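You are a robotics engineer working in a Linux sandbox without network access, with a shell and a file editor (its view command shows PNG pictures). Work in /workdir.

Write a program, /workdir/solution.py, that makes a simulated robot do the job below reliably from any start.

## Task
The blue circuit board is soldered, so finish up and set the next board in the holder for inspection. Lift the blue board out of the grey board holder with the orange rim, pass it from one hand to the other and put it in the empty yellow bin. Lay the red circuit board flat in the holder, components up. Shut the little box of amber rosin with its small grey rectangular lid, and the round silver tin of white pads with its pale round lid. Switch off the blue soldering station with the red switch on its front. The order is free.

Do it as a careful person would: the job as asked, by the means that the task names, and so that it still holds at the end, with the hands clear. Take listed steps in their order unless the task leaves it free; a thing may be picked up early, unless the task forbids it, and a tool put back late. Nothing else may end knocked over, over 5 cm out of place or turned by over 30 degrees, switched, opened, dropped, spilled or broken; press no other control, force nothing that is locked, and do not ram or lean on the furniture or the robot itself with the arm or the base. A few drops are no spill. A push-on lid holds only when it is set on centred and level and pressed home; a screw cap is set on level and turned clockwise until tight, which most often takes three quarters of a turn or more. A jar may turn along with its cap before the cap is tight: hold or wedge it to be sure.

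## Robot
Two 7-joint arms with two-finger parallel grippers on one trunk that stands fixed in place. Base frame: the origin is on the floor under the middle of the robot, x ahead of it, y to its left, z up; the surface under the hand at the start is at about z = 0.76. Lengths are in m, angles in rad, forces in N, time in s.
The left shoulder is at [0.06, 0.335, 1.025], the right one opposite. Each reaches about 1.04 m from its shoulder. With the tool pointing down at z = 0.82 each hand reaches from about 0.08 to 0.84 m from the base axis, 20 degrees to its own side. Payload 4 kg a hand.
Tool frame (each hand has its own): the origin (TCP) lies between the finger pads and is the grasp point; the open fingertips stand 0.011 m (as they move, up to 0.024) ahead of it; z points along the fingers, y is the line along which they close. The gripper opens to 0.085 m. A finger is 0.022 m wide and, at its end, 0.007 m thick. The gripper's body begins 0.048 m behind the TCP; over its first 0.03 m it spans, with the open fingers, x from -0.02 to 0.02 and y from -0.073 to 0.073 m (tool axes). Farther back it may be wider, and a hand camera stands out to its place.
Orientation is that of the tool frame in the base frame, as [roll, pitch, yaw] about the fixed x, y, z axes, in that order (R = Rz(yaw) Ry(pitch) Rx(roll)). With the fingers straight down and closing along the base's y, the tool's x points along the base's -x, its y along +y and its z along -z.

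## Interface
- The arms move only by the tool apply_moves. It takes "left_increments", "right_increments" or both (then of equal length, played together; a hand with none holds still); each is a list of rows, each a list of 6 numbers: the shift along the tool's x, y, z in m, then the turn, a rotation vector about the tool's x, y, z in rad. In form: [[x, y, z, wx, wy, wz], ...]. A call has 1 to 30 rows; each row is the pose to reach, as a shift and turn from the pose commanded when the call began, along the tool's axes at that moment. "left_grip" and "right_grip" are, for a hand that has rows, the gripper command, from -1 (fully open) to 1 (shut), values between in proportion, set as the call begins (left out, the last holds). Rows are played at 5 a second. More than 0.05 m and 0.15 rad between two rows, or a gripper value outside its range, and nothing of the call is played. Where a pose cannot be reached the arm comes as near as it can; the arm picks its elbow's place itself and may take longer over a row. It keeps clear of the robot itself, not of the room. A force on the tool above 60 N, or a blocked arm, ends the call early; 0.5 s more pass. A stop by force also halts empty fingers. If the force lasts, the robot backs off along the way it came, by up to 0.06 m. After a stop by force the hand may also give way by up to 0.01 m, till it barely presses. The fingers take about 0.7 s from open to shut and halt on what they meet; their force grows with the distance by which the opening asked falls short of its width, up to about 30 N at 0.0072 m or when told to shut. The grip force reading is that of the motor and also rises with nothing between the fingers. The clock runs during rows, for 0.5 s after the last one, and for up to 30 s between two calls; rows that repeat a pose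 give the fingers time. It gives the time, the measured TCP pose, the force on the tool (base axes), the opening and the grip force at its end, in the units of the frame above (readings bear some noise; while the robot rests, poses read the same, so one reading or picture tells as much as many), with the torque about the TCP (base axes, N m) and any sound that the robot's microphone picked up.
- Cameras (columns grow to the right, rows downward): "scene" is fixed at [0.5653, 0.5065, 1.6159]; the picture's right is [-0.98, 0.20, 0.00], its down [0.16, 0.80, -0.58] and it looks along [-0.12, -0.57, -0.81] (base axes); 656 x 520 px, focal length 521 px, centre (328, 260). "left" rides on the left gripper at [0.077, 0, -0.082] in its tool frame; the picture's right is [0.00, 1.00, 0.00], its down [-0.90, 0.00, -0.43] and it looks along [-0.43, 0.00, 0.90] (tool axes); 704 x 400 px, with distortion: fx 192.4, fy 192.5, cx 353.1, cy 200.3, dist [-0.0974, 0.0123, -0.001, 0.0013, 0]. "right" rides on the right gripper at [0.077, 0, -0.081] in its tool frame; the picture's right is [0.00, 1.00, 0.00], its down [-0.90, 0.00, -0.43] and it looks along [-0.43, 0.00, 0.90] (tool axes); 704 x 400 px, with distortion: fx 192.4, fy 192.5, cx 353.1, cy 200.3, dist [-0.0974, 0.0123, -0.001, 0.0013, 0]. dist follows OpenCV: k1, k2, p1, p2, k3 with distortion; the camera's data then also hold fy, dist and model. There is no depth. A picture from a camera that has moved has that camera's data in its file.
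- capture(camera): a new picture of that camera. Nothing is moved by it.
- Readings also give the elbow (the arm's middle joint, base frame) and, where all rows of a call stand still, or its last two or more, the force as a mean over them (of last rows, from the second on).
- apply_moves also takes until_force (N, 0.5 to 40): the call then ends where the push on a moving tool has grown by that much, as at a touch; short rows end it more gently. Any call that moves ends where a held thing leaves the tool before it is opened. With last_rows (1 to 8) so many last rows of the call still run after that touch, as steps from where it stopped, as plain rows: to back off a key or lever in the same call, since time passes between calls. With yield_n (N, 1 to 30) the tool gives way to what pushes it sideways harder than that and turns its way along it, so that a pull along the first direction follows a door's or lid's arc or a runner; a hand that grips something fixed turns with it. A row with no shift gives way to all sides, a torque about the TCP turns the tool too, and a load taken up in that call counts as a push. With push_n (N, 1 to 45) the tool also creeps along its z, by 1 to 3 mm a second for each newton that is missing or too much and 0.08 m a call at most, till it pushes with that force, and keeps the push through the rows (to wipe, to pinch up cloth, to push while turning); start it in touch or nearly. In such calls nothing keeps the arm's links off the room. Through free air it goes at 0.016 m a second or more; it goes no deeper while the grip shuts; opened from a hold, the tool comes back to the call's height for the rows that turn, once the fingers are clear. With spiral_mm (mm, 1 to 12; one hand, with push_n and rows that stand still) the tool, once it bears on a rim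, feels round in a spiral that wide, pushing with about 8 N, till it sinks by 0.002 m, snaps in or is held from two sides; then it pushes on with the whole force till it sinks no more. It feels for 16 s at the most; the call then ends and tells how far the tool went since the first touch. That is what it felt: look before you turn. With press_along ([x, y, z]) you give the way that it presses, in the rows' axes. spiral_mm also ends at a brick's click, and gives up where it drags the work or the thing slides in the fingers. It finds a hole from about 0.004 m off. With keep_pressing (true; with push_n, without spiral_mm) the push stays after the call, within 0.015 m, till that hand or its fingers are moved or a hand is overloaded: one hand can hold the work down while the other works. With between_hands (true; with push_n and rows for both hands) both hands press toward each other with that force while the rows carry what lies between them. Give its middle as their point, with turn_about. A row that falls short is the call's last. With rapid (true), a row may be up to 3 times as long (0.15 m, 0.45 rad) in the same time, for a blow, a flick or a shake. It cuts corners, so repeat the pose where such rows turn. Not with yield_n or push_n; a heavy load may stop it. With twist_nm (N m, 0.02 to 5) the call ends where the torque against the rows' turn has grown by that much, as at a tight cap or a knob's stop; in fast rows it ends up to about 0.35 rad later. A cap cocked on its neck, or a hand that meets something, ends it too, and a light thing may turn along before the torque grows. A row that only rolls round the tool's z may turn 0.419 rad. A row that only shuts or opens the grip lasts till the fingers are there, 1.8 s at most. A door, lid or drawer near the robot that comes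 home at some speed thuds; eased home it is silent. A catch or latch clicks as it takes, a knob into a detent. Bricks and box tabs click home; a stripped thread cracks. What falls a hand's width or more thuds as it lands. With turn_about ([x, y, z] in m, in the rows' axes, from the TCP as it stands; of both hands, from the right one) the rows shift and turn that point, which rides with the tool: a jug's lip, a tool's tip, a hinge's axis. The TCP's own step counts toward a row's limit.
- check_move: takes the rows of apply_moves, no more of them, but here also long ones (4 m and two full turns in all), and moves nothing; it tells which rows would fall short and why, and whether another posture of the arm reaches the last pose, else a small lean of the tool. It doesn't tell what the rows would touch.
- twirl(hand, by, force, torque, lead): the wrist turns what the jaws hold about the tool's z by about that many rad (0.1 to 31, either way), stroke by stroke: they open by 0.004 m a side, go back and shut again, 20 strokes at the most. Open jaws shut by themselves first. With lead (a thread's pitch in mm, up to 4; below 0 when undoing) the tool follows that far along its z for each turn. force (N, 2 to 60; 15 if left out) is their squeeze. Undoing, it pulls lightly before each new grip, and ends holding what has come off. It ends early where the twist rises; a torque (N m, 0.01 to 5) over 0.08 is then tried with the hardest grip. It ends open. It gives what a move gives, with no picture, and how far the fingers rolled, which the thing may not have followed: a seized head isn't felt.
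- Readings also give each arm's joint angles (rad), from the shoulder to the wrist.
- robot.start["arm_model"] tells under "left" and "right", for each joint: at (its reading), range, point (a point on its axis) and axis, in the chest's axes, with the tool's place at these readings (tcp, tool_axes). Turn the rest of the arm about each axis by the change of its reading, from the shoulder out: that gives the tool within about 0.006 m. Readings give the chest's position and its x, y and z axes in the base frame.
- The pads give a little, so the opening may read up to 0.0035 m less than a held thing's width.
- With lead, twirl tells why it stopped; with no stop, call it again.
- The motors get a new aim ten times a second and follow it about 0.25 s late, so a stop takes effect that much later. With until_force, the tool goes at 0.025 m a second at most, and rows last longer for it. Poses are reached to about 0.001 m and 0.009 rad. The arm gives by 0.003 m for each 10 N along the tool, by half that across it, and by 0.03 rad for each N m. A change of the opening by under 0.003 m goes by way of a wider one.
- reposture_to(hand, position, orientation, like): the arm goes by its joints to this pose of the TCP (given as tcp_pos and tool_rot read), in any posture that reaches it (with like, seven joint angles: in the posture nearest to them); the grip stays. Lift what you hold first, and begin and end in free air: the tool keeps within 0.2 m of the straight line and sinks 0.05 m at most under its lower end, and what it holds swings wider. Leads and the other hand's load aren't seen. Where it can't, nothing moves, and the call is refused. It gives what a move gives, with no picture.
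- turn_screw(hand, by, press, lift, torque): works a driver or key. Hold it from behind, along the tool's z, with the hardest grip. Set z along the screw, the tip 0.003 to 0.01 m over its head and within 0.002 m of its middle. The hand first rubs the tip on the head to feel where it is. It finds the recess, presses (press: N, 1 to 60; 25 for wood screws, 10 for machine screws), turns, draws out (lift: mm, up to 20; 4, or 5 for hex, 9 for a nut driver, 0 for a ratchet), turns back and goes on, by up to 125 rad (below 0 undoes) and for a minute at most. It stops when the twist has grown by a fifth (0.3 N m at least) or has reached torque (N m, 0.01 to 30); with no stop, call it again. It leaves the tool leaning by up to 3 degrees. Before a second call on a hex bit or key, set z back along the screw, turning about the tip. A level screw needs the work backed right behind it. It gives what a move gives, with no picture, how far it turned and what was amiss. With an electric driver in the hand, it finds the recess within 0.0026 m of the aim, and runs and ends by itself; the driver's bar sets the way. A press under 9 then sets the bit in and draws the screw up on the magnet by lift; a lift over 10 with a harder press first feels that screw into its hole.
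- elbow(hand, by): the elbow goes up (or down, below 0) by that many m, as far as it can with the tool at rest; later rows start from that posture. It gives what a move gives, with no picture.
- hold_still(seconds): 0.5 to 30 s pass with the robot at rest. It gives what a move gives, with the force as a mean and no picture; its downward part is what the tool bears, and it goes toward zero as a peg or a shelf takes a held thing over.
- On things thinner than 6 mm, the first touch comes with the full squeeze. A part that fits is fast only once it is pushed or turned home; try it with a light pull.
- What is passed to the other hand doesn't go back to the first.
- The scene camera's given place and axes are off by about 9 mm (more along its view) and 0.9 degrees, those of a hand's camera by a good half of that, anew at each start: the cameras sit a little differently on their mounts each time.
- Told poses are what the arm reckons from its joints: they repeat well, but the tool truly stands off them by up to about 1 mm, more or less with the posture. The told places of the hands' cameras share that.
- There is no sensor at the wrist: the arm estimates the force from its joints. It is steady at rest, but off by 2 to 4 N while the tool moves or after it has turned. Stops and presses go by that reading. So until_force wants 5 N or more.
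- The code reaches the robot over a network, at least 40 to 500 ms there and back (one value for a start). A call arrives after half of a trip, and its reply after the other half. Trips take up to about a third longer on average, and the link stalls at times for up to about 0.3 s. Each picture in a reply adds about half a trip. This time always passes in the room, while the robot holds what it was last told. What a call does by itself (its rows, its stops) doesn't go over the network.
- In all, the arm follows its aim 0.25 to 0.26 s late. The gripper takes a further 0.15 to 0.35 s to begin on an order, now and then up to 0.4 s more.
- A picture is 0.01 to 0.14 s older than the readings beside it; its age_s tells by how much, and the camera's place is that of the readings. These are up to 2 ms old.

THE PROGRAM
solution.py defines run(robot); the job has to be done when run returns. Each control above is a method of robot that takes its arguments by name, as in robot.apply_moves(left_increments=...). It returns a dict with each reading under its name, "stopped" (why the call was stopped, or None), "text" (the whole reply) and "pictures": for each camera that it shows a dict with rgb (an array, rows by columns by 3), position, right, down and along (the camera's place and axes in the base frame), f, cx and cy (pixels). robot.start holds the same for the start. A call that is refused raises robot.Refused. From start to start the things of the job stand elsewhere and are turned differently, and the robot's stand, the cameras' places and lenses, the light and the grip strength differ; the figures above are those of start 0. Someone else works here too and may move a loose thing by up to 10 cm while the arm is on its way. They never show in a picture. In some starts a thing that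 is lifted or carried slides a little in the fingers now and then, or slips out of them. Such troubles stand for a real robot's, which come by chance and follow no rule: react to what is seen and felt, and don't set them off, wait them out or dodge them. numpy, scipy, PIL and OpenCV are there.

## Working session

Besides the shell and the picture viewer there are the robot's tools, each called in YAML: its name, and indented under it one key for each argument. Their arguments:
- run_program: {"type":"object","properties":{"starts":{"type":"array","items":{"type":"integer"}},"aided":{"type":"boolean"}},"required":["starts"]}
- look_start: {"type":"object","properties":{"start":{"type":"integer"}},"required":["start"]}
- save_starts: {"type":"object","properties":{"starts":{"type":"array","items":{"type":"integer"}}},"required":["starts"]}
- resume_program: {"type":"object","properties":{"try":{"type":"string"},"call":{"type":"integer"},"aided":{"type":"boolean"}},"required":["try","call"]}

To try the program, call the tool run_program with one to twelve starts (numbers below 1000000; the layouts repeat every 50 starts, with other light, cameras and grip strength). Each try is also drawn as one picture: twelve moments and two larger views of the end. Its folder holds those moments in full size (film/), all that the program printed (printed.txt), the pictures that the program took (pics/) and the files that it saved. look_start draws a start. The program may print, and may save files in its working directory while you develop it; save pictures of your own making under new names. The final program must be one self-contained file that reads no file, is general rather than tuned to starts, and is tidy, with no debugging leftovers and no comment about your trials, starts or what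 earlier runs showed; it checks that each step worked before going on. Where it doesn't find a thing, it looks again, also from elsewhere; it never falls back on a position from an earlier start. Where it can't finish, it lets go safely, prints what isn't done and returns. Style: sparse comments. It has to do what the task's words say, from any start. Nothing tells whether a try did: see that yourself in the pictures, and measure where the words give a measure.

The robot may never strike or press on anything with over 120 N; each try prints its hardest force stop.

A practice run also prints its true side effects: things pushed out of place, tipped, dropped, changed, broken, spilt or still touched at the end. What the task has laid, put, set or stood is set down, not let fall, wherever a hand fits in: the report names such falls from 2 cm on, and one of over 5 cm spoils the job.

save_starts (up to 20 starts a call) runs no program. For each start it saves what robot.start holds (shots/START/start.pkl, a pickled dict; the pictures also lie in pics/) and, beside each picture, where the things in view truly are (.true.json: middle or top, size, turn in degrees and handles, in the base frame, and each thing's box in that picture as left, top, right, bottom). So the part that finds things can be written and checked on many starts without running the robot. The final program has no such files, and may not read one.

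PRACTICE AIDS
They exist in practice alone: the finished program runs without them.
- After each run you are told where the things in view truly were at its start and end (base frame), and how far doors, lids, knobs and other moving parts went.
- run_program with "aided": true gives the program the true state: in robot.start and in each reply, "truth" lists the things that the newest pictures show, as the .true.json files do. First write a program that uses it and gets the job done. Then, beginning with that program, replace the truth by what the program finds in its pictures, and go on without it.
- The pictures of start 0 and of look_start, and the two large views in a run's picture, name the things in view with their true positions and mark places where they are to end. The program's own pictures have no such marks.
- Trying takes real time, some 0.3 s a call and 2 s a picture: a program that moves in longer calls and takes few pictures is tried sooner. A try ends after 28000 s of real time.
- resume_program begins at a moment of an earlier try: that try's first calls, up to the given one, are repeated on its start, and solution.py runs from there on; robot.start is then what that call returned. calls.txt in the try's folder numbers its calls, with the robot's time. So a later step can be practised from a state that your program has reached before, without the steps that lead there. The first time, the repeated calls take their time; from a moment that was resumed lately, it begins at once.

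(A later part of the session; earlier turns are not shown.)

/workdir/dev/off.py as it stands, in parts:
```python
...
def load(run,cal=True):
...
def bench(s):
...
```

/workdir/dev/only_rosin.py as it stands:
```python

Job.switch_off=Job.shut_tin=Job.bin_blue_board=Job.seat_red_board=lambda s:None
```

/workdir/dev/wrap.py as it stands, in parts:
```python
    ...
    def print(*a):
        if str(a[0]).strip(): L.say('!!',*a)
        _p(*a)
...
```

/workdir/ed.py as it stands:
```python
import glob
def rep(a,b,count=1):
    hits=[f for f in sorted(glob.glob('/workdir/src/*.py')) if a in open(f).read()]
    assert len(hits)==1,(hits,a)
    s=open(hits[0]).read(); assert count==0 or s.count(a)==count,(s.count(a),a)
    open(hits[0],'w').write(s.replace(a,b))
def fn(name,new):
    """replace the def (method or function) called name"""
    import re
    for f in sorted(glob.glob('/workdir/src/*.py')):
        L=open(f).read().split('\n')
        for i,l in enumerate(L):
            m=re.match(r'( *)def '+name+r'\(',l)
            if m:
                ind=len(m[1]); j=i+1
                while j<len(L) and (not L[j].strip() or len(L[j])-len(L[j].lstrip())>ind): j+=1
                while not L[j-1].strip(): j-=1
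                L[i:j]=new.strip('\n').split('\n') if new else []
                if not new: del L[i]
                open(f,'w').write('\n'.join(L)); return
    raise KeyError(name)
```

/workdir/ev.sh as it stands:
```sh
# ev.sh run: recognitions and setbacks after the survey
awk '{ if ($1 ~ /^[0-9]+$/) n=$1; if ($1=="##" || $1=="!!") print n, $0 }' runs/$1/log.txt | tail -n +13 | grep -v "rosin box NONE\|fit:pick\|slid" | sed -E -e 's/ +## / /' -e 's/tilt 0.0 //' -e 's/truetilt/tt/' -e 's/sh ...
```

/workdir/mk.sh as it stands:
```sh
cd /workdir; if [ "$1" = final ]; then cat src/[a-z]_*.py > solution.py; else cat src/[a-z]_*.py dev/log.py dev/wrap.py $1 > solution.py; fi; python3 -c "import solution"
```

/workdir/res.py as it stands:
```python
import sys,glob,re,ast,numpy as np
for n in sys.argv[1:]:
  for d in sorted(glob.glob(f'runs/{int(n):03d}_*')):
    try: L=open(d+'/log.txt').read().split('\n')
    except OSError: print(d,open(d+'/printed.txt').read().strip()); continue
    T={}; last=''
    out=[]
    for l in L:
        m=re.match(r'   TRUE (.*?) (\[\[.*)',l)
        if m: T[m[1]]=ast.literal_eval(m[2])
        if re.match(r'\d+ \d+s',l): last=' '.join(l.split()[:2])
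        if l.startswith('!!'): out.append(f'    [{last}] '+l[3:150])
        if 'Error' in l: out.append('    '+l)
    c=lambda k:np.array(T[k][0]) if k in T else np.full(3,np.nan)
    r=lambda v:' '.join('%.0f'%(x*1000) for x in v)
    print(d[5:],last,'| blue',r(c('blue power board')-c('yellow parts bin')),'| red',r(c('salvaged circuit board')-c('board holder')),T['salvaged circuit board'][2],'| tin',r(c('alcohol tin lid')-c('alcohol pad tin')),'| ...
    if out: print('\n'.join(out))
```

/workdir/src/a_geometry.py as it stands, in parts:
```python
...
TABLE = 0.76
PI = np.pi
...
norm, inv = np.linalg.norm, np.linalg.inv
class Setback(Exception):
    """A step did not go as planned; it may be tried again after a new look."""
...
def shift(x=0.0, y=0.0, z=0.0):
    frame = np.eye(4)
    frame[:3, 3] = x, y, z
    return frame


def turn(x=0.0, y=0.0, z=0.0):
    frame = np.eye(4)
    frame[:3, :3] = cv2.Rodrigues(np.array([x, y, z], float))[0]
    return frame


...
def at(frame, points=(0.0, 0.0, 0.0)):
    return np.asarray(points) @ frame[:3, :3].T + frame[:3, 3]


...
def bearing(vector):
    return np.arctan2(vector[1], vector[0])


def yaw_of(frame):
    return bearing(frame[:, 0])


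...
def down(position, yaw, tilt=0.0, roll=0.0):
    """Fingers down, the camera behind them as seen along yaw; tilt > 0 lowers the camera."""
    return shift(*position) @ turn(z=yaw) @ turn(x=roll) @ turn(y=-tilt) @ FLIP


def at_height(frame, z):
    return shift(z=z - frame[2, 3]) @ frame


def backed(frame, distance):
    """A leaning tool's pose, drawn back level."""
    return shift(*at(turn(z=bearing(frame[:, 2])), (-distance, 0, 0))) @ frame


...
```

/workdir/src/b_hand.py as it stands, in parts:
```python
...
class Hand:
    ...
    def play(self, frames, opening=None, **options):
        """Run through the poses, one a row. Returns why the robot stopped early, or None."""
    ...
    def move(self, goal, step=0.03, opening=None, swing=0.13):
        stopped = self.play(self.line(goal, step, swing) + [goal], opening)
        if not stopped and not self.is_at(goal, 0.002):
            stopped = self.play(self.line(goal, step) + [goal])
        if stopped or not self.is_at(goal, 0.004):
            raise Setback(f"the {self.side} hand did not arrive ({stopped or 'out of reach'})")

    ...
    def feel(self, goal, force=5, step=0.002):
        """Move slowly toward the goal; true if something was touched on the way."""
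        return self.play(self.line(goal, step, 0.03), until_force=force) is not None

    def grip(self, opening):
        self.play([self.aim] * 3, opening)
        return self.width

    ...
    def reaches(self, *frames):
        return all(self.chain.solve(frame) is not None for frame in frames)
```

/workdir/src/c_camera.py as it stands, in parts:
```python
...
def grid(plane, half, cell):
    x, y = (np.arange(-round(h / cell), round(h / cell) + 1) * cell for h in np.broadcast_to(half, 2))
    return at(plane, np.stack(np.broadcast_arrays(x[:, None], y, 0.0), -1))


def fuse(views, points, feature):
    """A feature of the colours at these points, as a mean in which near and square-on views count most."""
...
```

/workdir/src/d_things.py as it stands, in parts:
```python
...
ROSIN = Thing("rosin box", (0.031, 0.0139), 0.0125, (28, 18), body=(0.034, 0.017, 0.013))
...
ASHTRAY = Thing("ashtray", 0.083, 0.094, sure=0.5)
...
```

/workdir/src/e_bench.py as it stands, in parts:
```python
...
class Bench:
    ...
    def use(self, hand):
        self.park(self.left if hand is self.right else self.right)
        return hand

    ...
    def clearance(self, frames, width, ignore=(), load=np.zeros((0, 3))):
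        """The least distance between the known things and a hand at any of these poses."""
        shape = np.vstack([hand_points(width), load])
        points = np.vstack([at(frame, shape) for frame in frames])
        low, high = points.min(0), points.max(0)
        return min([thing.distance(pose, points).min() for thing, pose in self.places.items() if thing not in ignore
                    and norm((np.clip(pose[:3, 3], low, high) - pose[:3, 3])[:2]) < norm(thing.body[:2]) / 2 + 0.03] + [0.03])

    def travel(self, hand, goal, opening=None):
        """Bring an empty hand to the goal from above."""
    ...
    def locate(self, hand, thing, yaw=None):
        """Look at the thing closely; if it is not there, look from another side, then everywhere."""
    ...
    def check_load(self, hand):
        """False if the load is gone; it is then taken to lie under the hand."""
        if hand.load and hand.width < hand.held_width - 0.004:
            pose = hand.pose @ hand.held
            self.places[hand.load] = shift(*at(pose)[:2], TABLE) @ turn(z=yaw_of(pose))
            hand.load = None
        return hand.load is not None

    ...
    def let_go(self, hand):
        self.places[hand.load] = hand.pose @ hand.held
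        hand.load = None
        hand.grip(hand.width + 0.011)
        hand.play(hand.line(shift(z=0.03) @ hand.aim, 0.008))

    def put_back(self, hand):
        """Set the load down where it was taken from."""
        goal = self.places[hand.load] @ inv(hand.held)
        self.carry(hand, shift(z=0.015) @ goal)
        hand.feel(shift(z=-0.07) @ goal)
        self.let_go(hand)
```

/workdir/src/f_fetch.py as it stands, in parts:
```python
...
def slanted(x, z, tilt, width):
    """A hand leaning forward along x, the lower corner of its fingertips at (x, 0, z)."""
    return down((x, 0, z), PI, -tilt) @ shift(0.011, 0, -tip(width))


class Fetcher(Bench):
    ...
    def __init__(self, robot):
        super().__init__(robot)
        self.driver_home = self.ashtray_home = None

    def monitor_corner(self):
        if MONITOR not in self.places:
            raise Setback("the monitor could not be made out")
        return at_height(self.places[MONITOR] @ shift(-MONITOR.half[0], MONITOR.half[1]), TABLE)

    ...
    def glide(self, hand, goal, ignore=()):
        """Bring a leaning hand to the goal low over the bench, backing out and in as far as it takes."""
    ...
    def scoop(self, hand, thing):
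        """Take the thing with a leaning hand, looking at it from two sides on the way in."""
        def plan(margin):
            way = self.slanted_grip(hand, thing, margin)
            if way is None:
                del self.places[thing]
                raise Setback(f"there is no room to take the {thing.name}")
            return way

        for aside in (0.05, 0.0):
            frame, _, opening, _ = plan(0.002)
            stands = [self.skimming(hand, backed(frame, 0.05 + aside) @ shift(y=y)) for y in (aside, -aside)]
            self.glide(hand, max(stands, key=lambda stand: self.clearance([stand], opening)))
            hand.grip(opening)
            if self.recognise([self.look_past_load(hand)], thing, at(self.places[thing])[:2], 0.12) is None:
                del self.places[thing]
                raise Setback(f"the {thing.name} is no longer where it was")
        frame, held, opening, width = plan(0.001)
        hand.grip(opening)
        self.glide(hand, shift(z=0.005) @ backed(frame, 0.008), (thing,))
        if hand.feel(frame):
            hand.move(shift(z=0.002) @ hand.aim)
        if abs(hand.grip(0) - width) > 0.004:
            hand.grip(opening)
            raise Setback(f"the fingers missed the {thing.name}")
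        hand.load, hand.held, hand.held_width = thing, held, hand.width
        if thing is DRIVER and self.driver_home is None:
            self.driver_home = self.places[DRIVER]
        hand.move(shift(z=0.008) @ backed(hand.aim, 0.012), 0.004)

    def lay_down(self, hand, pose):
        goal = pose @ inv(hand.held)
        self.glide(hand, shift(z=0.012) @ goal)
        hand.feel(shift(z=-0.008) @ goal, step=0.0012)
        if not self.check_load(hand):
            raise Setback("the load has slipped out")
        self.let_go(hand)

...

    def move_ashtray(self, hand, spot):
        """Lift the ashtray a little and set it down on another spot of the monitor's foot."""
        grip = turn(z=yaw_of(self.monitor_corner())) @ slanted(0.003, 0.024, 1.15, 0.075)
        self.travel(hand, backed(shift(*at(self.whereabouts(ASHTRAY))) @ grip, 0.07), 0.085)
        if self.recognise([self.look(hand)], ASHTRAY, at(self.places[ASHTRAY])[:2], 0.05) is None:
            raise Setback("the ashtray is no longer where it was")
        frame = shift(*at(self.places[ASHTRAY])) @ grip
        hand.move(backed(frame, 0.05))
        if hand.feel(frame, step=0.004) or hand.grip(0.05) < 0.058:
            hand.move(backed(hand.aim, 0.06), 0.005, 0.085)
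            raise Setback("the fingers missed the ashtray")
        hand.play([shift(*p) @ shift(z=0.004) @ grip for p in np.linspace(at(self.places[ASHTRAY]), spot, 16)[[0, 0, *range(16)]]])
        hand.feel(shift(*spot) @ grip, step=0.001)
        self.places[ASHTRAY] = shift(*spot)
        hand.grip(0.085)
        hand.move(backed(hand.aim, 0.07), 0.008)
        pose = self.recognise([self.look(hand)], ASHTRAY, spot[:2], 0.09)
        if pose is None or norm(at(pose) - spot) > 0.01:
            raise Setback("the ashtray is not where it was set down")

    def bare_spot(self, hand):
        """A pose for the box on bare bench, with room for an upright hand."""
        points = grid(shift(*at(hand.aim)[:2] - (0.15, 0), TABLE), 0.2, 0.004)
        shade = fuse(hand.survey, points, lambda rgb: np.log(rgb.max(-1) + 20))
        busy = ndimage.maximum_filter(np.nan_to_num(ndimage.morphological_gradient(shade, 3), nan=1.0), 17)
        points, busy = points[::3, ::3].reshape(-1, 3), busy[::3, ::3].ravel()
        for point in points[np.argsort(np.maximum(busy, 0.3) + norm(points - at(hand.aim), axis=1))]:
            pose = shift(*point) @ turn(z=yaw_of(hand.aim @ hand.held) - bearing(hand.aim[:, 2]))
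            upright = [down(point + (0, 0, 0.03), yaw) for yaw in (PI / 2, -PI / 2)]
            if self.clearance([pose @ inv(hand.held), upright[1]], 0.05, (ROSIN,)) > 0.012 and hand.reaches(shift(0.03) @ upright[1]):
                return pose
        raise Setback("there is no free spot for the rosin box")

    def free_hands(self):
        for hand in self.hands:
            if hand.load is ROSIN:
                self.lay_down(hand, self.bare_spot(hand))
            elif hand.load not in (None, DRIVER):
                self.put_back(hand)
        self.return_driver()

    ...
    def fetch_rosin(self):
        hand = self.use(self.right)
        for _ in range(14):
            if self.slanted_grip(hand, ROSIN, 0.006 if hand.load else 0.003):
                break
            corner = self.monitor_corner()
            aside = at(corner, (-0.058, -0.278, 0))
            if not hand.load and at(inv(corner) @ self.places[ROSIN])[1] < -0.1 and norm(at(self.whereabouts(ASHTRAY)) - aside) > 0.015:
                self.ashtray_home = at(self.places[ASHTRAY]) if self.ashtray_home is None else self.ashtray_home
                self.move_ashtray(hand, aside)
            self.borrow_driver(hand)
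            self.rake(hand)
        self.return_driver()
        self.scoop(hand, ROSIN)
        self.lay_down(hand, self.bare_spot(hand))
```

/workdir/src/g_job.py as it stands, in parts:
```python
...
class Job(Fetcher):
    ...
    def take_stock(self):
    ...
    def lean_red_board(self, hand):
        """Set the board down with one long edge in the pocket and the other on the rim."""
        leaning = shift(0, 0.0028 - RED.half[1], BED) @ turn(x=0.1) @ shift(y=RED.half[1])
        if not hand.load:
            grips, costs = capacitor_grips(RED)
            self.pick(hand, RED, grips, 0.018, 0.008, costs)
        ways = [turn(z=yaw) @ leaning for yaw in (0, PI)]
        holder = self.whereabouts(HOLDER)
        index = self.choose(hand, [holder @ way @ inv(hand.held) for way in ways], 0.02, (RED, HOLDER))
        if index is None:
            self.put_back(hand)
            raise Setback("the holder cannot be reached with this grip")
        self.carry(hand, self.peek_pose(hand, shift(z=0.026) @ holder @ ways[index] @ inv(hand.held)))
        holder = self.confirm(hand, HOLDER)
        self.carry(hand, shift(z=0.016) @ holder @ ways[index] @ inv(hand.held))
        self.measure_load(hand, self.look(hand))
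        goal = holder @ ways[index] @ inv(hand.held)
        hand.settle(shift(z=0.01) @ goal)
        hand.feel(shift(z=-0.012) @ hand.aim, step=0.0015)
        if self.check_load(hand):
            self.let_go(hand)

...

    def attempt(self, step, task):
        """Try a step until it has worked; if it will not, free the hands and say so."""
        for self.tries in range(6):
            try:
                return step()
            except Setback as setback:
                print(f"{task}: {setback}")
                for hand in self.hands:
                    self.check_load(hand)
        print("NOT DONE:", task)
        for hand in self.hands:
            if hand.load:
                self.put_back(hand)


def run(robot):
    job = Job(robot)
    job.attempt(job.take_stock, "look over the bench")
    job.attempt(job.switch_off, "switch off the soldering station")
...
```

View /workdir/v/a.png

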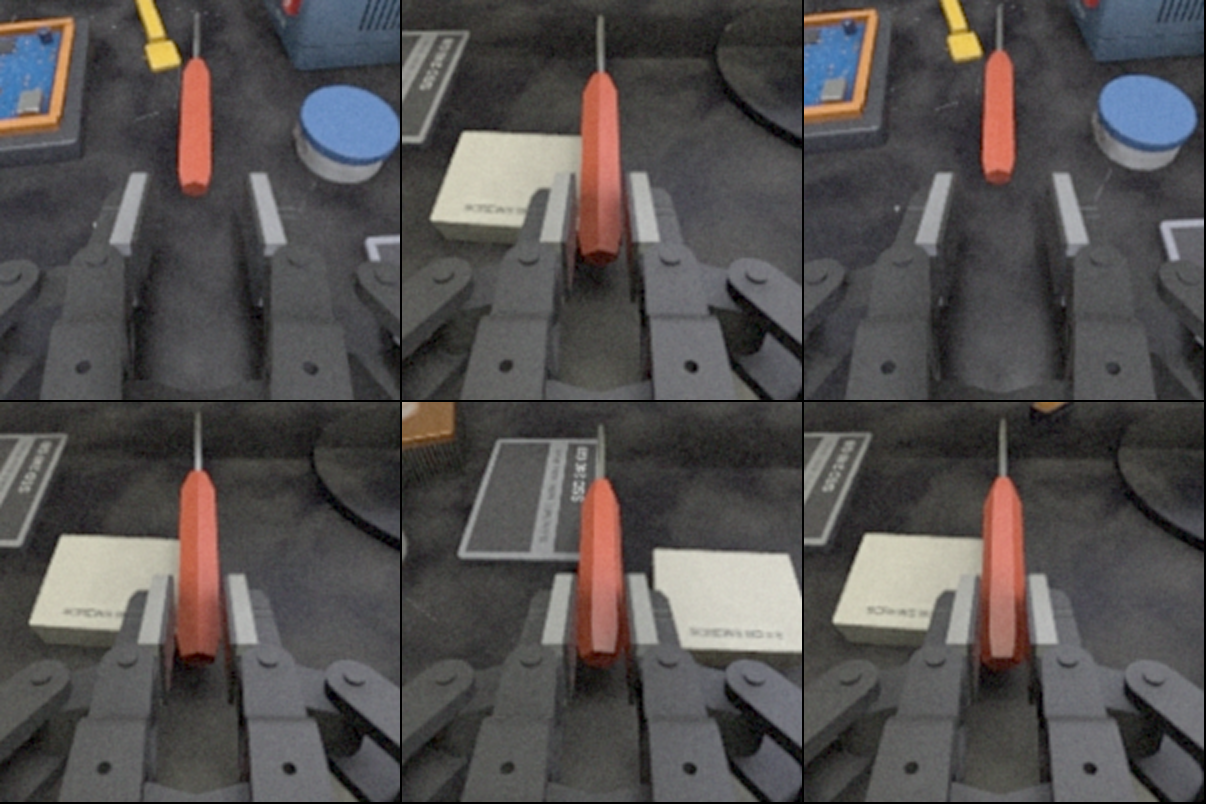

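```bash
cd /workdir && cp -r src /tmp/src_bak3 && python3 - <<'E'
from ed import *
rep('''    def grip(self, opening):''','''    def land(self, goal, beyond):
        """Feel down till the load bears. The force reading jumps as the arm sets off, so an early touch is tried again."""
        for force in (5, 8):
            if not self.feel(shift(z=-beyond) @ goal, force, 0.0013) or self.pose[2, 3] < goal[2, 3] + 0.002:
                break

    def grip(self, opening):''')
rep('''        if hand.feel(frame):
            hand.move(shift(z=0.002) @ hand.aim)''','''        if hand.feel(frame, 9):
            hand.move(shift(z=0.002) @ hand.aim)''')
rep('''        hand.feel(shift(z=-0.008) @ goal, step=0.0012)
        if not self.check_load(hand):
            raise Setback("the load has slipped out")
        self.let_go(hand)''','''        hand.land(goal, 0.008)
        if not self.check_load(hand):
            raise Setback(f"the {thing.name} has slipped out")
        self.let_go(hand)
        self.places[thing] = pose''')
rep('''        goal = pose @ inv(hand.held)
        self.glide(hand, shift(z=0.012) @ goal)''','''        thing, goal = hand.load, pose @ inv(hand.held)
        self.glide(hand, shift(z=0.012) @ goal)''')
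fn('move_ashtray','''
    def move_ashtray(self, hand, spot):
        """Lift the ashtray a little and set it down on another spot of the monitor's foot."""
        grip = turn(z=yaw_of(self.monitor_corner())) @ slanted(0.003, 0.024, 1.15, 0.075)
        place = at(self.locate(hand, ASHTRAY, PI)[0])
        frame = shift(*place) @ grip
        self.travel(hand, backed(frame, 0.06), 0.085)
        if hand.feel(frame, 9, 0.004) or hand.grip(0.05) < 0.058:
            hand.move(backed(hand.aim, 0.06), 0.005, 0.085)
            raise Setback("the fingers missed the ashtray")
        hand.play([shift(*p) @ shift(z=0.004) @ grip for p in [place, place, *np.linspace(place, spot, 16)]])
        hand.land(shift(*spot) @ grip, 0.0)
        self.places[ASHTRAY] = shift(*spot)
        hand.grip(0.085)
        hand.move(backed(hand.aim, 0.07), 0.008)
        if norm(at(self.locate(hand, ASHTRAY, PI)[0]) - spot) > 0.01:
            raise Setback("the ashtray is not where it was set down")
''')
fn('bare_spot','''
    def bare_spot(self, hand):
        """A pose for the box on bare bench, as near its old place as leaves room for an upright hand."""
        points = grid(shift(*self.rosin_home[:2] - (0.15, 0), TABLE), 0.22, 0.004)
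        shade = fuse(hand.survey, points, lambda rgb: np.log(rgb.max(-1) + 20))
        busy = ndimage.maximum_filter(np.nan_to_num(ndimage.morphological_gradient(shade, 3), nan=1.0), 15)
        points, busy = points[::3, ::3].reshape(-1, 3), busy[::3, ::3].ravel()
        for point in points[np.argsort(np.maximum(busy, 0.45) + norm(points - self.rosin_home, axis=1))]:
            pose = shift(*point) @ turn(z=yaw_of(hand.aim @ hand.held) - bearing(hand.aim[:, 2]))
            upright = down(point + (0, 0, 0.03), -PI / 2)
            if self.clearance([pose @ inv(hand.held), upright], 0.05, (ROSIN,)) > 0.012 and hand.reaches(shift(0.03) @ upright):
                return pose
        raise Setback("there is no free spot for the rosin box")
''')
rep("self.driver_home = self.ashtray_home = None","self.rosin_home = self.driver_home = self.ashtray_home = None")
rep('''        hand = self.use(self.right)
        for _ in range(14):''','''        hand = self.use(self.right)
        if self.rosin_home is None:
            self.rosin_home = at(self.places[ROSIN])
        for _ in range(14):''')
rep('''        hand.feel(shift(z=-0.07) @ goal)
        self.let_go(hand)''','''        hand.land(goal, 0.035)
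        self.let_go(hand)''')
rep('''        hand.feel(shift(z=-0.012) @ hand.aim, step=0.0015)
''','''        hand.land(shift(z=-0.01) @ hand.aim, 0.002)
''')
fn('attempt','''
    def attempt(self, step, task):
        """Try a step until it has worked; if it will not, say so and free the hands."""
        for self.tries in range(8):
            try:
                return step()
            except Setback as setback:
                print(f"{task}: {setback}")
                for hand in self.hands:
                    self.check_load(hand)
        print("NOT DONE:", task)
        try:
            self.free_hands()
        except Setback:
            for hand in filter(self.check_load, self.hands):
                hand.land(at_height(hand.aim, TABLE), 0.0)
                self.let_go(hand)
''')
E
cat > dev/t11.py <<'E'
exec(open('/workdir/dev/off.py').read())
for run,s in(('025_start21',21),('025_start9',9),('020_start12',12),('018_start26',26)):
    V=load('runs/'+run); J=bench(s); J.places={}
    J.right.survey=[v for v in V if v.cam=='right' and 'survey' in v.who][:8]; J.left.survey=[v for v in V if v.cam=='left' and 'survey' in v.who][:8]
    J.park=lambda h:None; home=at(bench(s).places[ROSIN]); J.take_stock(); J.rosin_home=home
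    h=J.right; h.load=ROSIN; h.held=inv(slanted(0,0.0012,0.9,0.017)); h.aim=shift(.7,-.15,.78)@inv(h.held)
    t=time.time(); p=J.bare_spot(h); print(run,at(p).round(3),'bench',(at(p)-at(J.o)).round(3),norm(at(p)-home).round(3),time.time()-t)
E
python3 dev/t11.py
```

```text
025_start21 [ 0.638 -0.203  0.76 ] bench [ 0.688 -0.253  0.76 ] 0.227 0.2226550579071045
025_start9 [ 0.657 -0.206  0.76 ] bench [ 0.707 -0.256  0.76 ] 0.211 0.14882636070251465
020_start12 [ 0.648 -0.209  0.76 ] bench [ 0.698 -0.259  0.76 ] 0.168 0.19557881355285645
018_start26 [ 0.696 -0.255  0.76 ] bench [ 0.696 -0.255  0.76 ] 0.119 0.05051755905151367
```

```bash
cd /workdir && sh mk.sh dev/only_rosin.py
```

```text
(no output)
```

run_program:
  starts: [21,9,30,5,38]
  aided: true

```text
start 21: the program ran to its end; ended at 1067 s after 493 calls; force stops 0; side effects: none; picture: runs/026_start21/film.png
truly, at the start (base frame, m): blue power board middle [0.53, 0.12, 0.779], turned -90.0 degrees; yellow parts bin middle [0.279, 0.343, 0.79], turned 59.0 degrees; salvaged circuit board middle [0.399, -0.013, 0.765], turned 70.0 degrees; board holder bed top [0.53, 0.12, 0.774], turned -90.0 degrees; rosin box middle [0.84, -0.307, 0.766], turned -26.0 degrees; alcohol pad tin middle [0.265, -0.023, 0.771], turned 54.0 degrees; soldering station switch middle [0.693, 0.134, 0.803], turned to 12.0 degrees (shut -12.0, open 12.0); soldering iron middle [0.656, 0.29, 0.803], turned -90.0 degrees; rechargeable cell middle [0.528, 0.331, 0.767], turned -113.0 degrees; iron cord middle [0.57, 0.245, 0.771]; rechargeable cell middle [0.516, 0.364, 0.767], turned -82.0 degrees; card reader middle [0.476, -0.14, 0.764], turned 77.0 degrees; drive caddy middle [0.416,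 -0.244, 0.785], turned -96.0 degrees; laptop fan wheel middle [0.299, -0.204, 0.785], turned to 0.0 degrees (shut 0.0, open 360.0); board holder middle [0.53, 0.12, 0.77], turned -90.0 degrees; brass wool middle [0.64, 0.363, 0.779], slid to -0.0 (shut 0.0, open 0.011)
truly, at the end (base frame, m): blue power board middle [0.53, 0.12, 0.779], turned -90.0 degrees; yellow parts bin middle [0.279, 0.343, 0.79], turned 59.0 degrees; salvaged circuit board middle [0.399, -0.013, 0.765], turned 70.0 degrees; board holder bed top [0.53, 0.12, 0.774], turned -90.0 degrees; rosin box middle [0.639, -0.206, 0.766], turned 90.0 degrees; alcohol pad tin middle [0.265, -0.023, 0.771], turned 54.0 degrees; soldering station switch middle [0.693, 0.134, 0.803], turned to 12.0 degrees (shut -12.0, open 12.0); laptop middle [0.333, -0.334, 0.78], turned -96.0 degrees; mouse main button middle [0.492, -0.449, 0.779], slid to -0.0 (shut 0.0, open 0.001); memory module middle [0.304, -0.341, 0.786], turned -96.0 degrees; memory module middle [0.294, -0.34, 0.782], turned -96.0 degrees; computer mouse middle [0.499, -0.478, 0.774], turned -102.0 degrees; mouse menu button middle [0.517, -0.454, 0.779], slid to -0.0 (shut 0.0, open 0.001); laptop lid middle [0.334, -0.334, 0.764], turned to -0.0 degrees (shut 0.0, open 130.0); blue memory bundle middle [0.506, -0.589, 0.785], turned -114.0 degrees; hard drive middle [0.518, 0.446, 0.764], turned -11.0 degrees
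truly, parts that move: soldering station switch turns from -12 (shut) to 12 (open) degrees: 12 at the start, 12 to 12 on the way, 12 at the end; laptop fan wheel turns from 0 (shut) to 360 (open) degrees: 0 at the start, 0 to 0 on the way, 0 at the end; brass wool slides from 0 (shut) to 11 (open) mm: -0 at the start, -0 to -0 on the way, -0 at the end; battery lock slider slides from 0 (shut) to 3 (open) mm: 0 at the start, 0 to 0 on the way, 0 at the end; laptop lid turns from 0 (shut) to 130 (open) degrees: -0 at the start, -0 to -0 on the way, -0 at the end; mouse main button slides from 0 (shut) to 1 (open) mm: -0 at the start, -0 to -0 on the way, -0 at the end; mouse wheel turns from 0 (shut) to 360 (open) degrees: 0 at the start, 0 to 0 on the way, 0 at the end; mouse menu button slides from 0 (shut) to 1 (open) mm: -0 at the start, -0 to -0 on the way, -0 at the end

start 9: the program ran to its end; ended at 669 s after 348 calls; force stops 0; side effects: ash cup was pushed out of place; screwdriver was pushed out of place; rosin box was pushed out of place; picture: runs/026_start9/film.png
truly, at the start (base frame, m): blue power board middle [0.53, 0.12, 0.779], turned -90.0 degrees; yellow parts bin middle [0.34, 0.255, 0.79], turned 98.0 degrees; salvaged circuit board middle [0.392, 0.002, 0.765], turned -30.0 degrees; board holder bed top [0.53, 0.12, 0.774], turned -90.0 degrees; rosin box middle [0.847, -0.298, 0.766], turned -97.0 degrees; alcohol pad tin middle [0.385, 0.093, 0.771], turned -75.0 degrees; soldering station switch middle [0.693, 0.134, 0.803], turned to 12.0 degrees (shut -12.0, open 12.0); rechargeable cell middle [0.528, 0.331, 0.767], turned -113.0 degrees; soldering iron middle [0.656, 0.29, 0.803], turned -90.0 degrees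; rechargeable cell middle [0.516, 0.364, 0.767], turned -82.0 degrees; iron cord middle [0.57, 0.245, 0.771]; drive caddy middle [0.417, -0.244, 0.785], turned -96.0 degrees; laptop fan wheel middle [0.299, -0.204, 0.785], turned to 0.0 degrees (shut 0.0, open 360.0); hard drive middle [0.518, 0.446, 0.764], turned -11.0 degrees; brass wool middle [0.64, 0.363, 0.779], slid to -0.0 (shut 0.0, open 0.011); card reader middle [0.476, -0.14, 0.764], turned 77.0 degrees
truly, at the end (base frame, m): blue power board middle [0.53, 0.12, 0.779], turned -90.0 degrees; yellow parts bin middle [0.34, 0.255, 0.79], turned 98.0 degrees; salvaged circuit board middle [0.392, 0.002, 0.765], turned -30.0 degrees; board holder bed top [0.53, 0.12, 0.774], turned -90.0 degrees; rosin box middle [0.862, -0.191, 0.766], turned -93.0 degrees; alcohol pad tin middle [0.385, 0.093, 0.771], turned -75.0 degrees; soldering station switch middle [0.693, 0.134, 0.803], turned to 12.0 degrees (shut -12.0, open 12.0); solder reel middle [0.4, 0.514, 0.793], turned -90.0 degrees; card reader middle [0.476, -0.14, 0.764], turned 77.0 degrees; drive caddy middle [0.417, -0.244, 0.785], turned -96.0 degrees; pad minus key middle [0.349, 0.6, 0.778], slid to -0.0 (shut 0.0, open 0.003); pad plus key middle [0.32, 0.6, 0.778], slid to -0.0 (shut 0.0, open 0.003); pad enter key middle [0.282, 0.6, 0.777], slid to -0.0 (shut 0.0, open 0.003); rosin box lid middle [0.54, -0.23, 0.762], turned -90.0 degrees; screw carton lid middle [0.649, -0.12, 0.777], turned -98.0 degrees; hard drive middle [0.518, 0.446, 0.764], turned -11.0 degrees
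truly, parts that move: soldering station switch turns from -12 (shut) to 12 (open) degrees: 12 at the start, 12 to 12 on the way, 12 at the end; laptop fan wheel turns from 0 (shut) to 360 (open) degrees: 0 at the start, 0 to 0 on the way, 0 at the end; brass wool slides from 0 (shut) to 11 (open) mm: -0 at the start, -0 to -0 on the way, -0 at the end; laptop lid turns from 0 (shut) to 130 (open) degrees: -0 at the start, -0 to -0 on the way, -0 at the end; mouse main button slides from 0 (shut) to 1 (open) mm: -0 at the start, -0 to -0 on the way, -0 at the end; mouse wheel turns from 0 (shut) to 360 (open) degrees: 0 at the start, 0 to 0 on the way, 0 at the end; mouse menu button slides from 0 (shut) to 1 (open) mm: -0 at the start, -0 to -0 on the way, -0 at the end; pad minus key slides from 0 (shut) to 3 (open) mm: -0 at the start, -0 to -0 on the way, -0 at the end

start 30: the program ran to its end; ended at 710 s after 334 calls; force stops 0; side effects: none; picture: runs/026_start30/film.png
truly, at the start (base frame, m): blue power board middle [0.63, 0.12, 0.779], turned -90.0 degrees; yellow parts bin middle [0.441, 0.295, 0.79], turned -12.0 degrees; salvaged circuit board middle [0.483, -0.038, 0.765], turned 6.0 degrees; board holder bed top [0.63, 0.12, 0.774], turned -90.0 degrees; rosin box middle [0.95, -0.241, 0.766], turned 59.0 degrees; alcohol pad tin middle [0.345, 0.003, 0.771], turned -158.0 degrees; soldering station switch middle [0.793, 0.134, 0.803], turned to 12.0 degrees (shut -12.0, open 12.0); battery lock slider middle [0.359, -0.181, 0.791], slid to 0.0 (shut 0.0, open 0.003); laptop fan wheel middle [0.399, -0.204, 0.785], turned to 0.0 degrees (shut 0.0, open 360.0); drive caddy middle [0.516, -0.244, 0.785], turned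 -96.0 degrees; card reader middle [0.576, -0.14, 0.764], turned 77.0 degrees; memory module middle [0.404, -0.341, 0.786], turned -96.0 degrees; memory module middle [0.394, -0.34, 0.782], turned -96.0 degrees; laptop lid middle [0.434, -0.334, 0.764], turned to -0.0 degrees (shut 0.0, open 130.0); laptop middle [0.433, -0.334, 0.78], turned -96.0 degrees; alcohol tin lid middle [0.37, 0.12, 0.761], turned -90.0 degrees
truly, at the end (base frame, m): blue power board middle [0.63, 0.12, 0.779], turned -90.0 degrees; yellow parts bin middle [0.441, 0.295, 0.79], turned -12.0 degrees; salvaged circuit board middle [0.483, -0.038, 0.765], turned 6.0 degrees; board holder bed top [0.63, 0.12, 0.774], turned -90.0 degrees; rosin box middle [0.749, -0.211, 0.766], turned -1.0 degrees; alcohol pad tin middle [0.345, 0.003, 0.771], turned -158.0 degrees; soldering station switch middle [0.793, 0.134, 0.803], turned to 12.0 degrees (shut -12.0, open 12.0); memory module middle [0.404, -0.341, 0.786], turned -96.0 degrees; memory module middle [0.394, -0.34, 0.782], turned -96.0 degrees; laptop middle [0.433, -0.334, 0.78], turned -96.0 degrees; laptop lid middle [0.434, -0.334, 0.764], turned to -0.0 degrees (shut 0.0, open 130.0); mouse main button middle [0.592, -0.449, 0.779], slid to -0.0 (shut 0.0, open 0.001); computer mouse middle [0.599, -0.478, 0.774], turned -102.0 degrees; mouse menu button middle [0.617, -0.454, 0.779], slid to -0.0 (shut 0.0, open 0.001); drive caddy middle [0.516, -0.244, 0.785], turned -96.0 degrees; laptop fan wheel middle [0.399, -0.204, 0.785], turned to 0.0 degrees (shut 0.0, open 360.0)
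truly, parts that move: soldering station switch turns from -12 (shut) to 12 (open) degrees: 12 at the start, 12 to 12 on the way, 12 at the end; battery lock slider slides from 0 (shut) to 3 (open) mm: 0 at the start, 0 to 0 on the way, 0 at the end; laptop fan wheel turns from 0 (shut) to 360 (open) degrees: 0 at the start, 0 to 0 on the way, 0 at the end; laptop lid turns from 0 (shut) to 130 (open) degrees: -0 at the start, -0 to -0 on the way, -0 at the end; mouse main button slides from 0 (shut) to 1 (open) mm: -0 at the start, -0 to -0 on the way, -0 at the end; mouse menu button slides from 0 (shut) to 1 (open) mm: -0 at the start, -0 to -0 on the way, -0 at the end; pad enter key slides from 0 (shut) to 3 (open) mm: -0 at the start, -0 to -0 on the way, -0 at the end; pad plus key slides from 0 (shut) to 3 (open) mm: -0 at the start, -0 to -0 on the way, -0 at the end

start 5: the program ran to its end; ended at 688 s after 346 calls; force stops 0; side effects: none; picture: runs/026_start5/film.png
truly, at the start (base frame, m): blue power board middle [0.63, 0.12, 0.779], turned -90.0 degrees; yellow parts bin middle [0.37, 0.344, 0.79], turned 12.0 degrees; salvaged circuit board middle [0.487, 0.023, 0.765], turned 166.0 degrees; board holder bed top [0.63, 0.12, 0.774], turned -90.0 degrees; rosin box middle [0.922, -0.188, 0.766], turned -145.0 degrees; alcohol pad tin middle [0.477, 0.15, 0.771], turned 56.0 degrees; soldering station switch middle [0.793, 0.134, 0.803], turned to 12.0 degrees (shut -12.0, open 12.0); rechargeable cell middle [0.628, 0.331, 0.767], turned -113.0 degrees; rechargeable cell middle [0.616, 0.364, 0.767], turned -82.0 degrees; alcohol tin lid middle [0.37, 0.12, 0.761], turned -90.0 degrees; iron cord middle [0.67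, 0.245, 0.771]; battery lock slider middle [0.359, -0.181, 0.791], slid to 0.0 (shut 0.0, open 0.003); board holder middle [0.63, 0.12, 0.77], turned -90.0 degrees; soldering iron middle [0.756, 0.29, 0.803], turned -90.0 degrees; laptop fan wheel middle [0.399, -0.204, 0.785], turned to 0.0 degrees (shut 0.0, open 360.0); dust brush middle [0.574, 0.058, 0.765], turned 90.0 degrees
truly, at the end (base frame, m): blue power board middle [0.63, 0.12, 0.779], turned -90.0 degrees; yellow parts bin middle [0.37, 0.344, 0.79], turned 12.0 degrees; salvaged circuit board middle [0.487, 0.023, 0.765], turned 166.0 degrees; board holder bed top [0.63, 0.12, 0.774], turned -90.0 degrees; rosin box middle [0.734, -0.205, 0.766], turned 180.0 degrees; alcohol pad tin middle [0.477, 0.15, 0.771], turned 56.0 degrees; soldering station switch middle [0.793, 0.134, 0.803], turned to 12.0 degrees (shut -12.0, open 12.0); memory module middle [0.404, -0.341, 0.786], turned -96.0 degrees; memory module middle [0.394, -0.34, 0.782], turned -96.0 degrees; laptop middle [0.433, -0.334, 0.78], turned -96.0 degrees; solder reel middle [0.5, 0.513, 0.793], turned -90.0 degrees; pad enter key middle [0.382, 0.6, 0.777], slid to -0.0 (shut 0.0, open 0.003); pad plus key middle [0.42, 0.6, 0.778], slid to -0.0 (shut 0.0, open 0.003); pad full stop key middle [0.373, 0.619, 0.776], slid to -0.0 (shut 0.0, open 0.003); laptop lid middle [0.434, -0.334, 0.764], turned to -0.0 degrees (shut 0.0, open 130.0); pad three key middle [0.392, 0.619, 0.777], slid to -0.0 (shut 0.0, open 0.003)
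truly, parts that move: soldering station switch turns from -12 (shut) to 12 (open) degrees: 12 at the start, 12 to 12 on the way, 12 at the end; battery lock slider slides from 0 (shut) to 3 (open) mm: 0 at the start, 0 to 0 on the way, 0 at the end; laptop fan wheel turns from 0 (shut) to 360 (open) degrees: 0 at the start, 0 to 0 on the way, 0 at the end; laptop lid turns from 0 (shut) to 130 (open) degrees: -0 at the start, -0 to -0 on the way, -0 at the end; mouse main button slides from 0 (shut) to 1 (open) mm: -0 at the start, -0 to -0 on the way, -0 at the end; mouse menu button slides from 0 (shut) to 1 (open) mm: -0 at the start, -0 to -0 on the way, -0 at the end; pad enter key slides from 0 (shut) to 3 (open) mm: -0 at the start, -0 to -0 on the way, -0 at the end; pad plus key slides from 0 (shut) to 3 (open) mm: -0 at the start, -0 to -0 on the way, -0 at the end

start 38: the program ran to its end; ended at 509 s after 245 calls; force stops 0; side effects: none; picture: runs/026_start38/film.png
truly, at the start (base frame, m): blue power board middle [0.58, 0.17, 0.779], turned -90.0 degrees; yellow parts bin middle [0.334, 0.377, 0.79], turned -42.0 degrees; salvaged circuit board middle [0.334, 0.092, 0.765], turned -178.0 degrees; board holder bed top [0.58, 0.17, 0.774], turned -90.0 degrees; rosin box middle [0.873, -0.096, 0.766], turned -77.0 degrees; alcohol pad tin middle [0.457, 0.114, 0.771], turned -56.0 degrees; rechargeable cell middle [0.578, 0.381, 0.767], turned -113.0 degrees; rechargeable cell middle [0.566, 0.414, 0.767], turned -82.0 degrees; soldering iron middle [0.706, 0.34, 0.803], turned -90.0 degrees; drive caddy middle [0.466, -0.194, 0.785], turned -96.0 degrees; laptop fan wheel middle [0.349, -0.154, 0.785], turned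 to 0.0 degrees (shut 0.0, open 360.0); iron cord middle [0.62, 0.295, 0.771]; battery lock slider middle [0.309, -0.131, 0.791], slid to 0.0 (shut 0.0, open 0.003); hard drive middle [0.568, 0.496, 0.764], turned -11.0 degrees; card reader middle [0.526, -0.09, 0.764], turned 77.0 degrees; solder reel middle [0.45, 0.563, 0.793], turned -90.0 degrees
truly, at the end (base frame, m): blue power board middle [0.58, 0.17, 0.779], turned -90.0 degrees; yellow parts bin middle [0.334, 0.377, 0.79], turned -42.0 degrees; salvaged circuit board middle [0.334, 0.092, 0.765], turned -178.0 degrees; board holder bed top [0.58, 0.17, 0.774], turned -90.0 degrees; rosin box middle [0.7, -0.152, 0.766], turned -2.0 degrees; alcohol pad tin middle [0.457, 0.114, 0.771], turned -56.0 degrees; soldering station switch middle [0.743, 0.184, 0.803], turned to 12.0 degrees (shut -12.0, open 12.0); solder reel middle [0.45, 0.563, 0.793], turned -90.0 degrees; laptop middle [0.383, -0.284, 0.78], turned -96.0 degrees; memory module middle [0.354, -0.291, 0.786], turned -96.0 degrees; memory module middle [0.344, -0.29, 0.782], turned -96.0 degrees; mouse main button middle [0.542, -0.399, 0.779], slid to -0.0 (shut 0.0, open 0.001); computer mouse middle [0.549, -0.428, 0.774], turned -102.0 degrees; pad plus key middle [0.37, 0.65, 0.778], slid to -0.0 (shut 0.0, open 0.003); mouse wheel middle [0.554, -0.403, 0.776], turned to 0.0 degrees (shut 0.0, open 360.0); pad minus key middle [0.399, 0.65, 0.778], slid to -0.0 (shut 0.0, open 0.003)
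truly, parts that move: laptop fan wheel turns from 0 (shut) to 360 (open) degrees: 0 at the start, 0 to 0 on the way, 0 at the end; battery lock slider slides from 0 (shut) to 3 (open) mm: 0 at the start, 0 to 0 on the way, 0 at the end; laptop lid turns from 0 (shut) to 130 (open) degrees: -0 at the start, -0 to -0 on the way, -0 at the end; mouse main button slides from 0 (shut) to 1 (open) mm: -0 at the start, -0 to -0 on the way, -0 at the end; mouse wheel turns from 0 (shut) to 360 (open) degrees: 0 at the start, 0 to 0 on the way, 0 at the end; mouse menu button slides from 0 (shut) to 1 (open) mm: -0 at the start, -0 to -0 on the way, -0 at the end; pad plus key slides from 0 (shut) to 3 (open) mm: -0 at the start, -0 to -0 on the way, -0 at the end; pad minus key slides from 0 (shut) to 3 (open) mm: -0 at the start, -0 to -0 on the way, -0 at the end
```

```bash
cd /workdir; python3 res.py 26; sh ev.sh 026_start9
```

```text
026_start21 493 1067s | blue 251 -223 -11 | red -131 -133 -5 0 | tin 5 143 -10 | rosin -98 -22 -4 | sw 12.0
    [216 489s] shut the rosin box: the rosin box did not follow the screwdriver
    [387 886s] shut the rosin box: the rosin lid did not snap home
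    [398 903s] shut the rosin box: the rosin lid did not snap home
    [409 920s] shut the rosin box: the rosin lid did not snap home
    [420 936s] shut the rosin box: the rosin lid did not snap home
    [431 953s] shut the rosin box: the rosin lid did not snap home
    [442 969s] shut the rosin box: the rosin lid did not snap home
    [453 986s] shut the rosin box: the rosin lid did not snap home
    [453 986s] NOT DONE: shut the rosin box
026_start30 334 710s | blue 189 -175 -11 | red -147 -158 -5 0 | tin 25 117 -10 | rosin 0 0 9 | sw 12.0
026_start38 245 509s | blue 246 -207 -11 | red -246 -78 -5 0 | tin -137 56 -10 | rosin 0 0 9 | sw 12.0
    [218 468s] shut the rosin box: the rosin box is no longer where it was
026_start5 346 688s | blue 260 -224 -11 | red -143 -97 -5 0 | tin -107 -30 -10 | rosin -95 -26 -4 | sw 12.0
    [252 544s] shut the rosin box: the rosin lid did not snap home
    [263 560s] shut the rosin box: the rosin lid did not snap home
    [274 575s] shut the rosin box: the rosin lid did not snap home
    [285 591s] shut the rosin box: the rosin lid did not snap home
    [296 607s] shut the rosin box: the rosin lid did not snap home
    [308 624s] shut the rosin box: the rosin lid did not snap home
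    [319 640s] shut the rosin box: the rosin lid did not snap home
    [332 658s] shut the rosin box: the rosin lid did not snap home
    [332 658s] NOT DONE: shut the rosin box
026_start9 348 669s | blue 190 -135 -11 | red -138 -118 -5 0 | tin -115 27 -10 | rosin -322 -39 -4 | sw 12.0
    [216 468s] shut the rosin box: the rosin box did not follow the screwdriver
    [270 585s] shut the rosin box: the right hand did not arrive (stopped in row 2 (right hand): the held thing left the tool; the commanded pose is now the measu
    [270 585s] shut the rosin box: there is no room to take the screwdriver
    [278 598s] shut the rosin box: the right hand did not arrive (out of reach)
    [281 601s] shut the rosin box: the right hand did not arrive (out of reach)
    [284 604s] shut the rosin box: the right hand did not arrive (out of reach)
    [287 607s] shut the rosin box: the right hand did not arrive (out of reach)
    [290 610s] shut the rosin box: the right hand did not arrive (out of reach)
    [290 610s] NOT DONE: shut the rosin box
    [296 616s] put borrowed things back: the right hand did not arrive (out of reach)
    [299 619s] put borrowed things back: the right hand did not arrive (out of reach)
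    [302 622s] put borrowed things back: the right hand did not arrive (out of reach)
    [305 625s] put borrowed things back: the right hand did not arrive (out of reach)
    [308 628s] put borrowed things back: the right hand did not arrive (out of reach)
    [311 631s] put borrowed things back: the right hand did not arrive (out of reach)
    [314 634s] put borrowed things back: the right hand did not arrive (out of reach)
    [317 636s] put borrowed things back: the right hand did not arrive (out of reach)
    [317 636s] NOT DONE: put borrowed things back
    [323 643s] take the hands away: the right hand did not arrive (out of reach)
    [326 647s] take the hands away: the right hand did not arrive (out of reach)
    [330 651s] take the hands away: the right hand did not arrive (out of reach)
    [334 655s] take the hands away: the right hand did not arrive (out of reach)
    [336 657s] take the hands away: the right hand did not arrive (out of reach)
    [339 660s] take the hands away: the right hand did not arrive (out of reach)
    [343 664s] take the hands away: the right hand did not arrive (out of reach)
    [345 666s] take the hands away: the right hand did not arrive (out of reach)
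    [345 666s] NOT DONE: take the hands away
102 rec rosin box 847.7 -299.3 760.0 yaw 82.9 ERR 0.7 -1.3 0.5 yaw -0.1 tt 0 1.0
113 rec ashtray 670.5 -310.6 759.9 yaw -9.2  0.92
132 rec ashtray 673.7 -387.4 760.0 yaw -9.6  0.91
142 rec screwdriver 630.0 77.8 760.1 yaw 82.3 ERR -3.0 -32.2 0.1 yaw 0.3 tt 0 0.75
146 rec screwdriver 629.4 79.1 760.1 yaw 82.0 ERR -3.6 -30.9 0.1 yaw -0.0 tt 0 0.75
173 rec rosin box 858.9 -262.4 760.0 yaw 75.7 ERR 0.9 -0.4 0.5 yaw 0.7 tt 0 0.99
194 rec rosin box 863.4 -194.1 760.0 yaw 85.8 ERR 1.4 -0.1 0.5 yaw 0.8 tt 0 1.0
214 rec rosin box 863.4 -193.9 760.0 yaw 85.5 ERR 0.4 0.1 0.5 yaw 0.5 tt 0 1.0
216 !! shut the rosin box: the rosin box did not follow the screwdriver
242 rec rosin box 863.5 -194.1 759.9 yaw 85.6 ERR 0.5 -0.1 0.4 yaw 0.6 tt 0 1.0
255 rec screwdriver 632.8 83.6 760.1 yaw 81.9 ERR -2.2 -26.4 0.1 yaw -0.1 tt 0 0.77
259 rec screwdriver 631.6 79.8 760.1 yaw 81.9 ERR -3.4 -30.2 0.1 yaw -0.1 tt 0 0.84
270 !! shut the rosin box: the right hand did not arrive (stopped in row 2 (right hand): the held thing left the tool; the command
270 !! shut the rosin box: there is no room to take the screwdriver
278 !! shut the rosin box: the right hand did not arrive (out of reach)
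281 !! shut the rosin box: the right hand did not arrive (out of reach)
284 !! shut the rosin box: the right hand did not arrive (out of reach)
287 !! shut the rosin box: the right hand did not arrive (out of reach)
290 !! shut the rosin box: the right hand did not arrive (out of reach)
290 !! NOT DONE: shut the rosin box
296 !! put borrowed things back: the right hand did not arrive (out of reach)
299 !! put borrowed things back: the right hand did not arrive (out of reach)
302 !! put borrowed things back: the right hand did not arrive (out of reach)
305 !! put borrowed things back: the right hand did not arrive (out of reach)
308 !! put borrowed things back: the right hand did not arrive (out of reach)
311 !! put borrowed things back: the right hand did not arrive (out of reach)
314 !! put borrowed things back: the right hand did not arrive (out of reach)
317 !! put borrowed things back: the right hand did not arrive (out of reach)
317 !! NOT DONE: put borrowed things back
323 !! take the hands away: the right hand did not arrive (out of reach)
326 !! take the hands away: the right hand did not arrive (out of reach)
330 !! take the hands away: the right hand did not arrive (out of reach)
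334 !! take the hands away: the right hand did not arrive (out of reach)
336 !! take the hands away: the right hand did not arrive (out of reach)
339 !! take the hands away: the right hand did not arrive (out of reach)
343 !! take the hands away: the right hand did not arrive (out of reach)
345 !! take the hands away: the right hand did not arrive (out of reach)
345 !! NOT DONE: take the hands away
```

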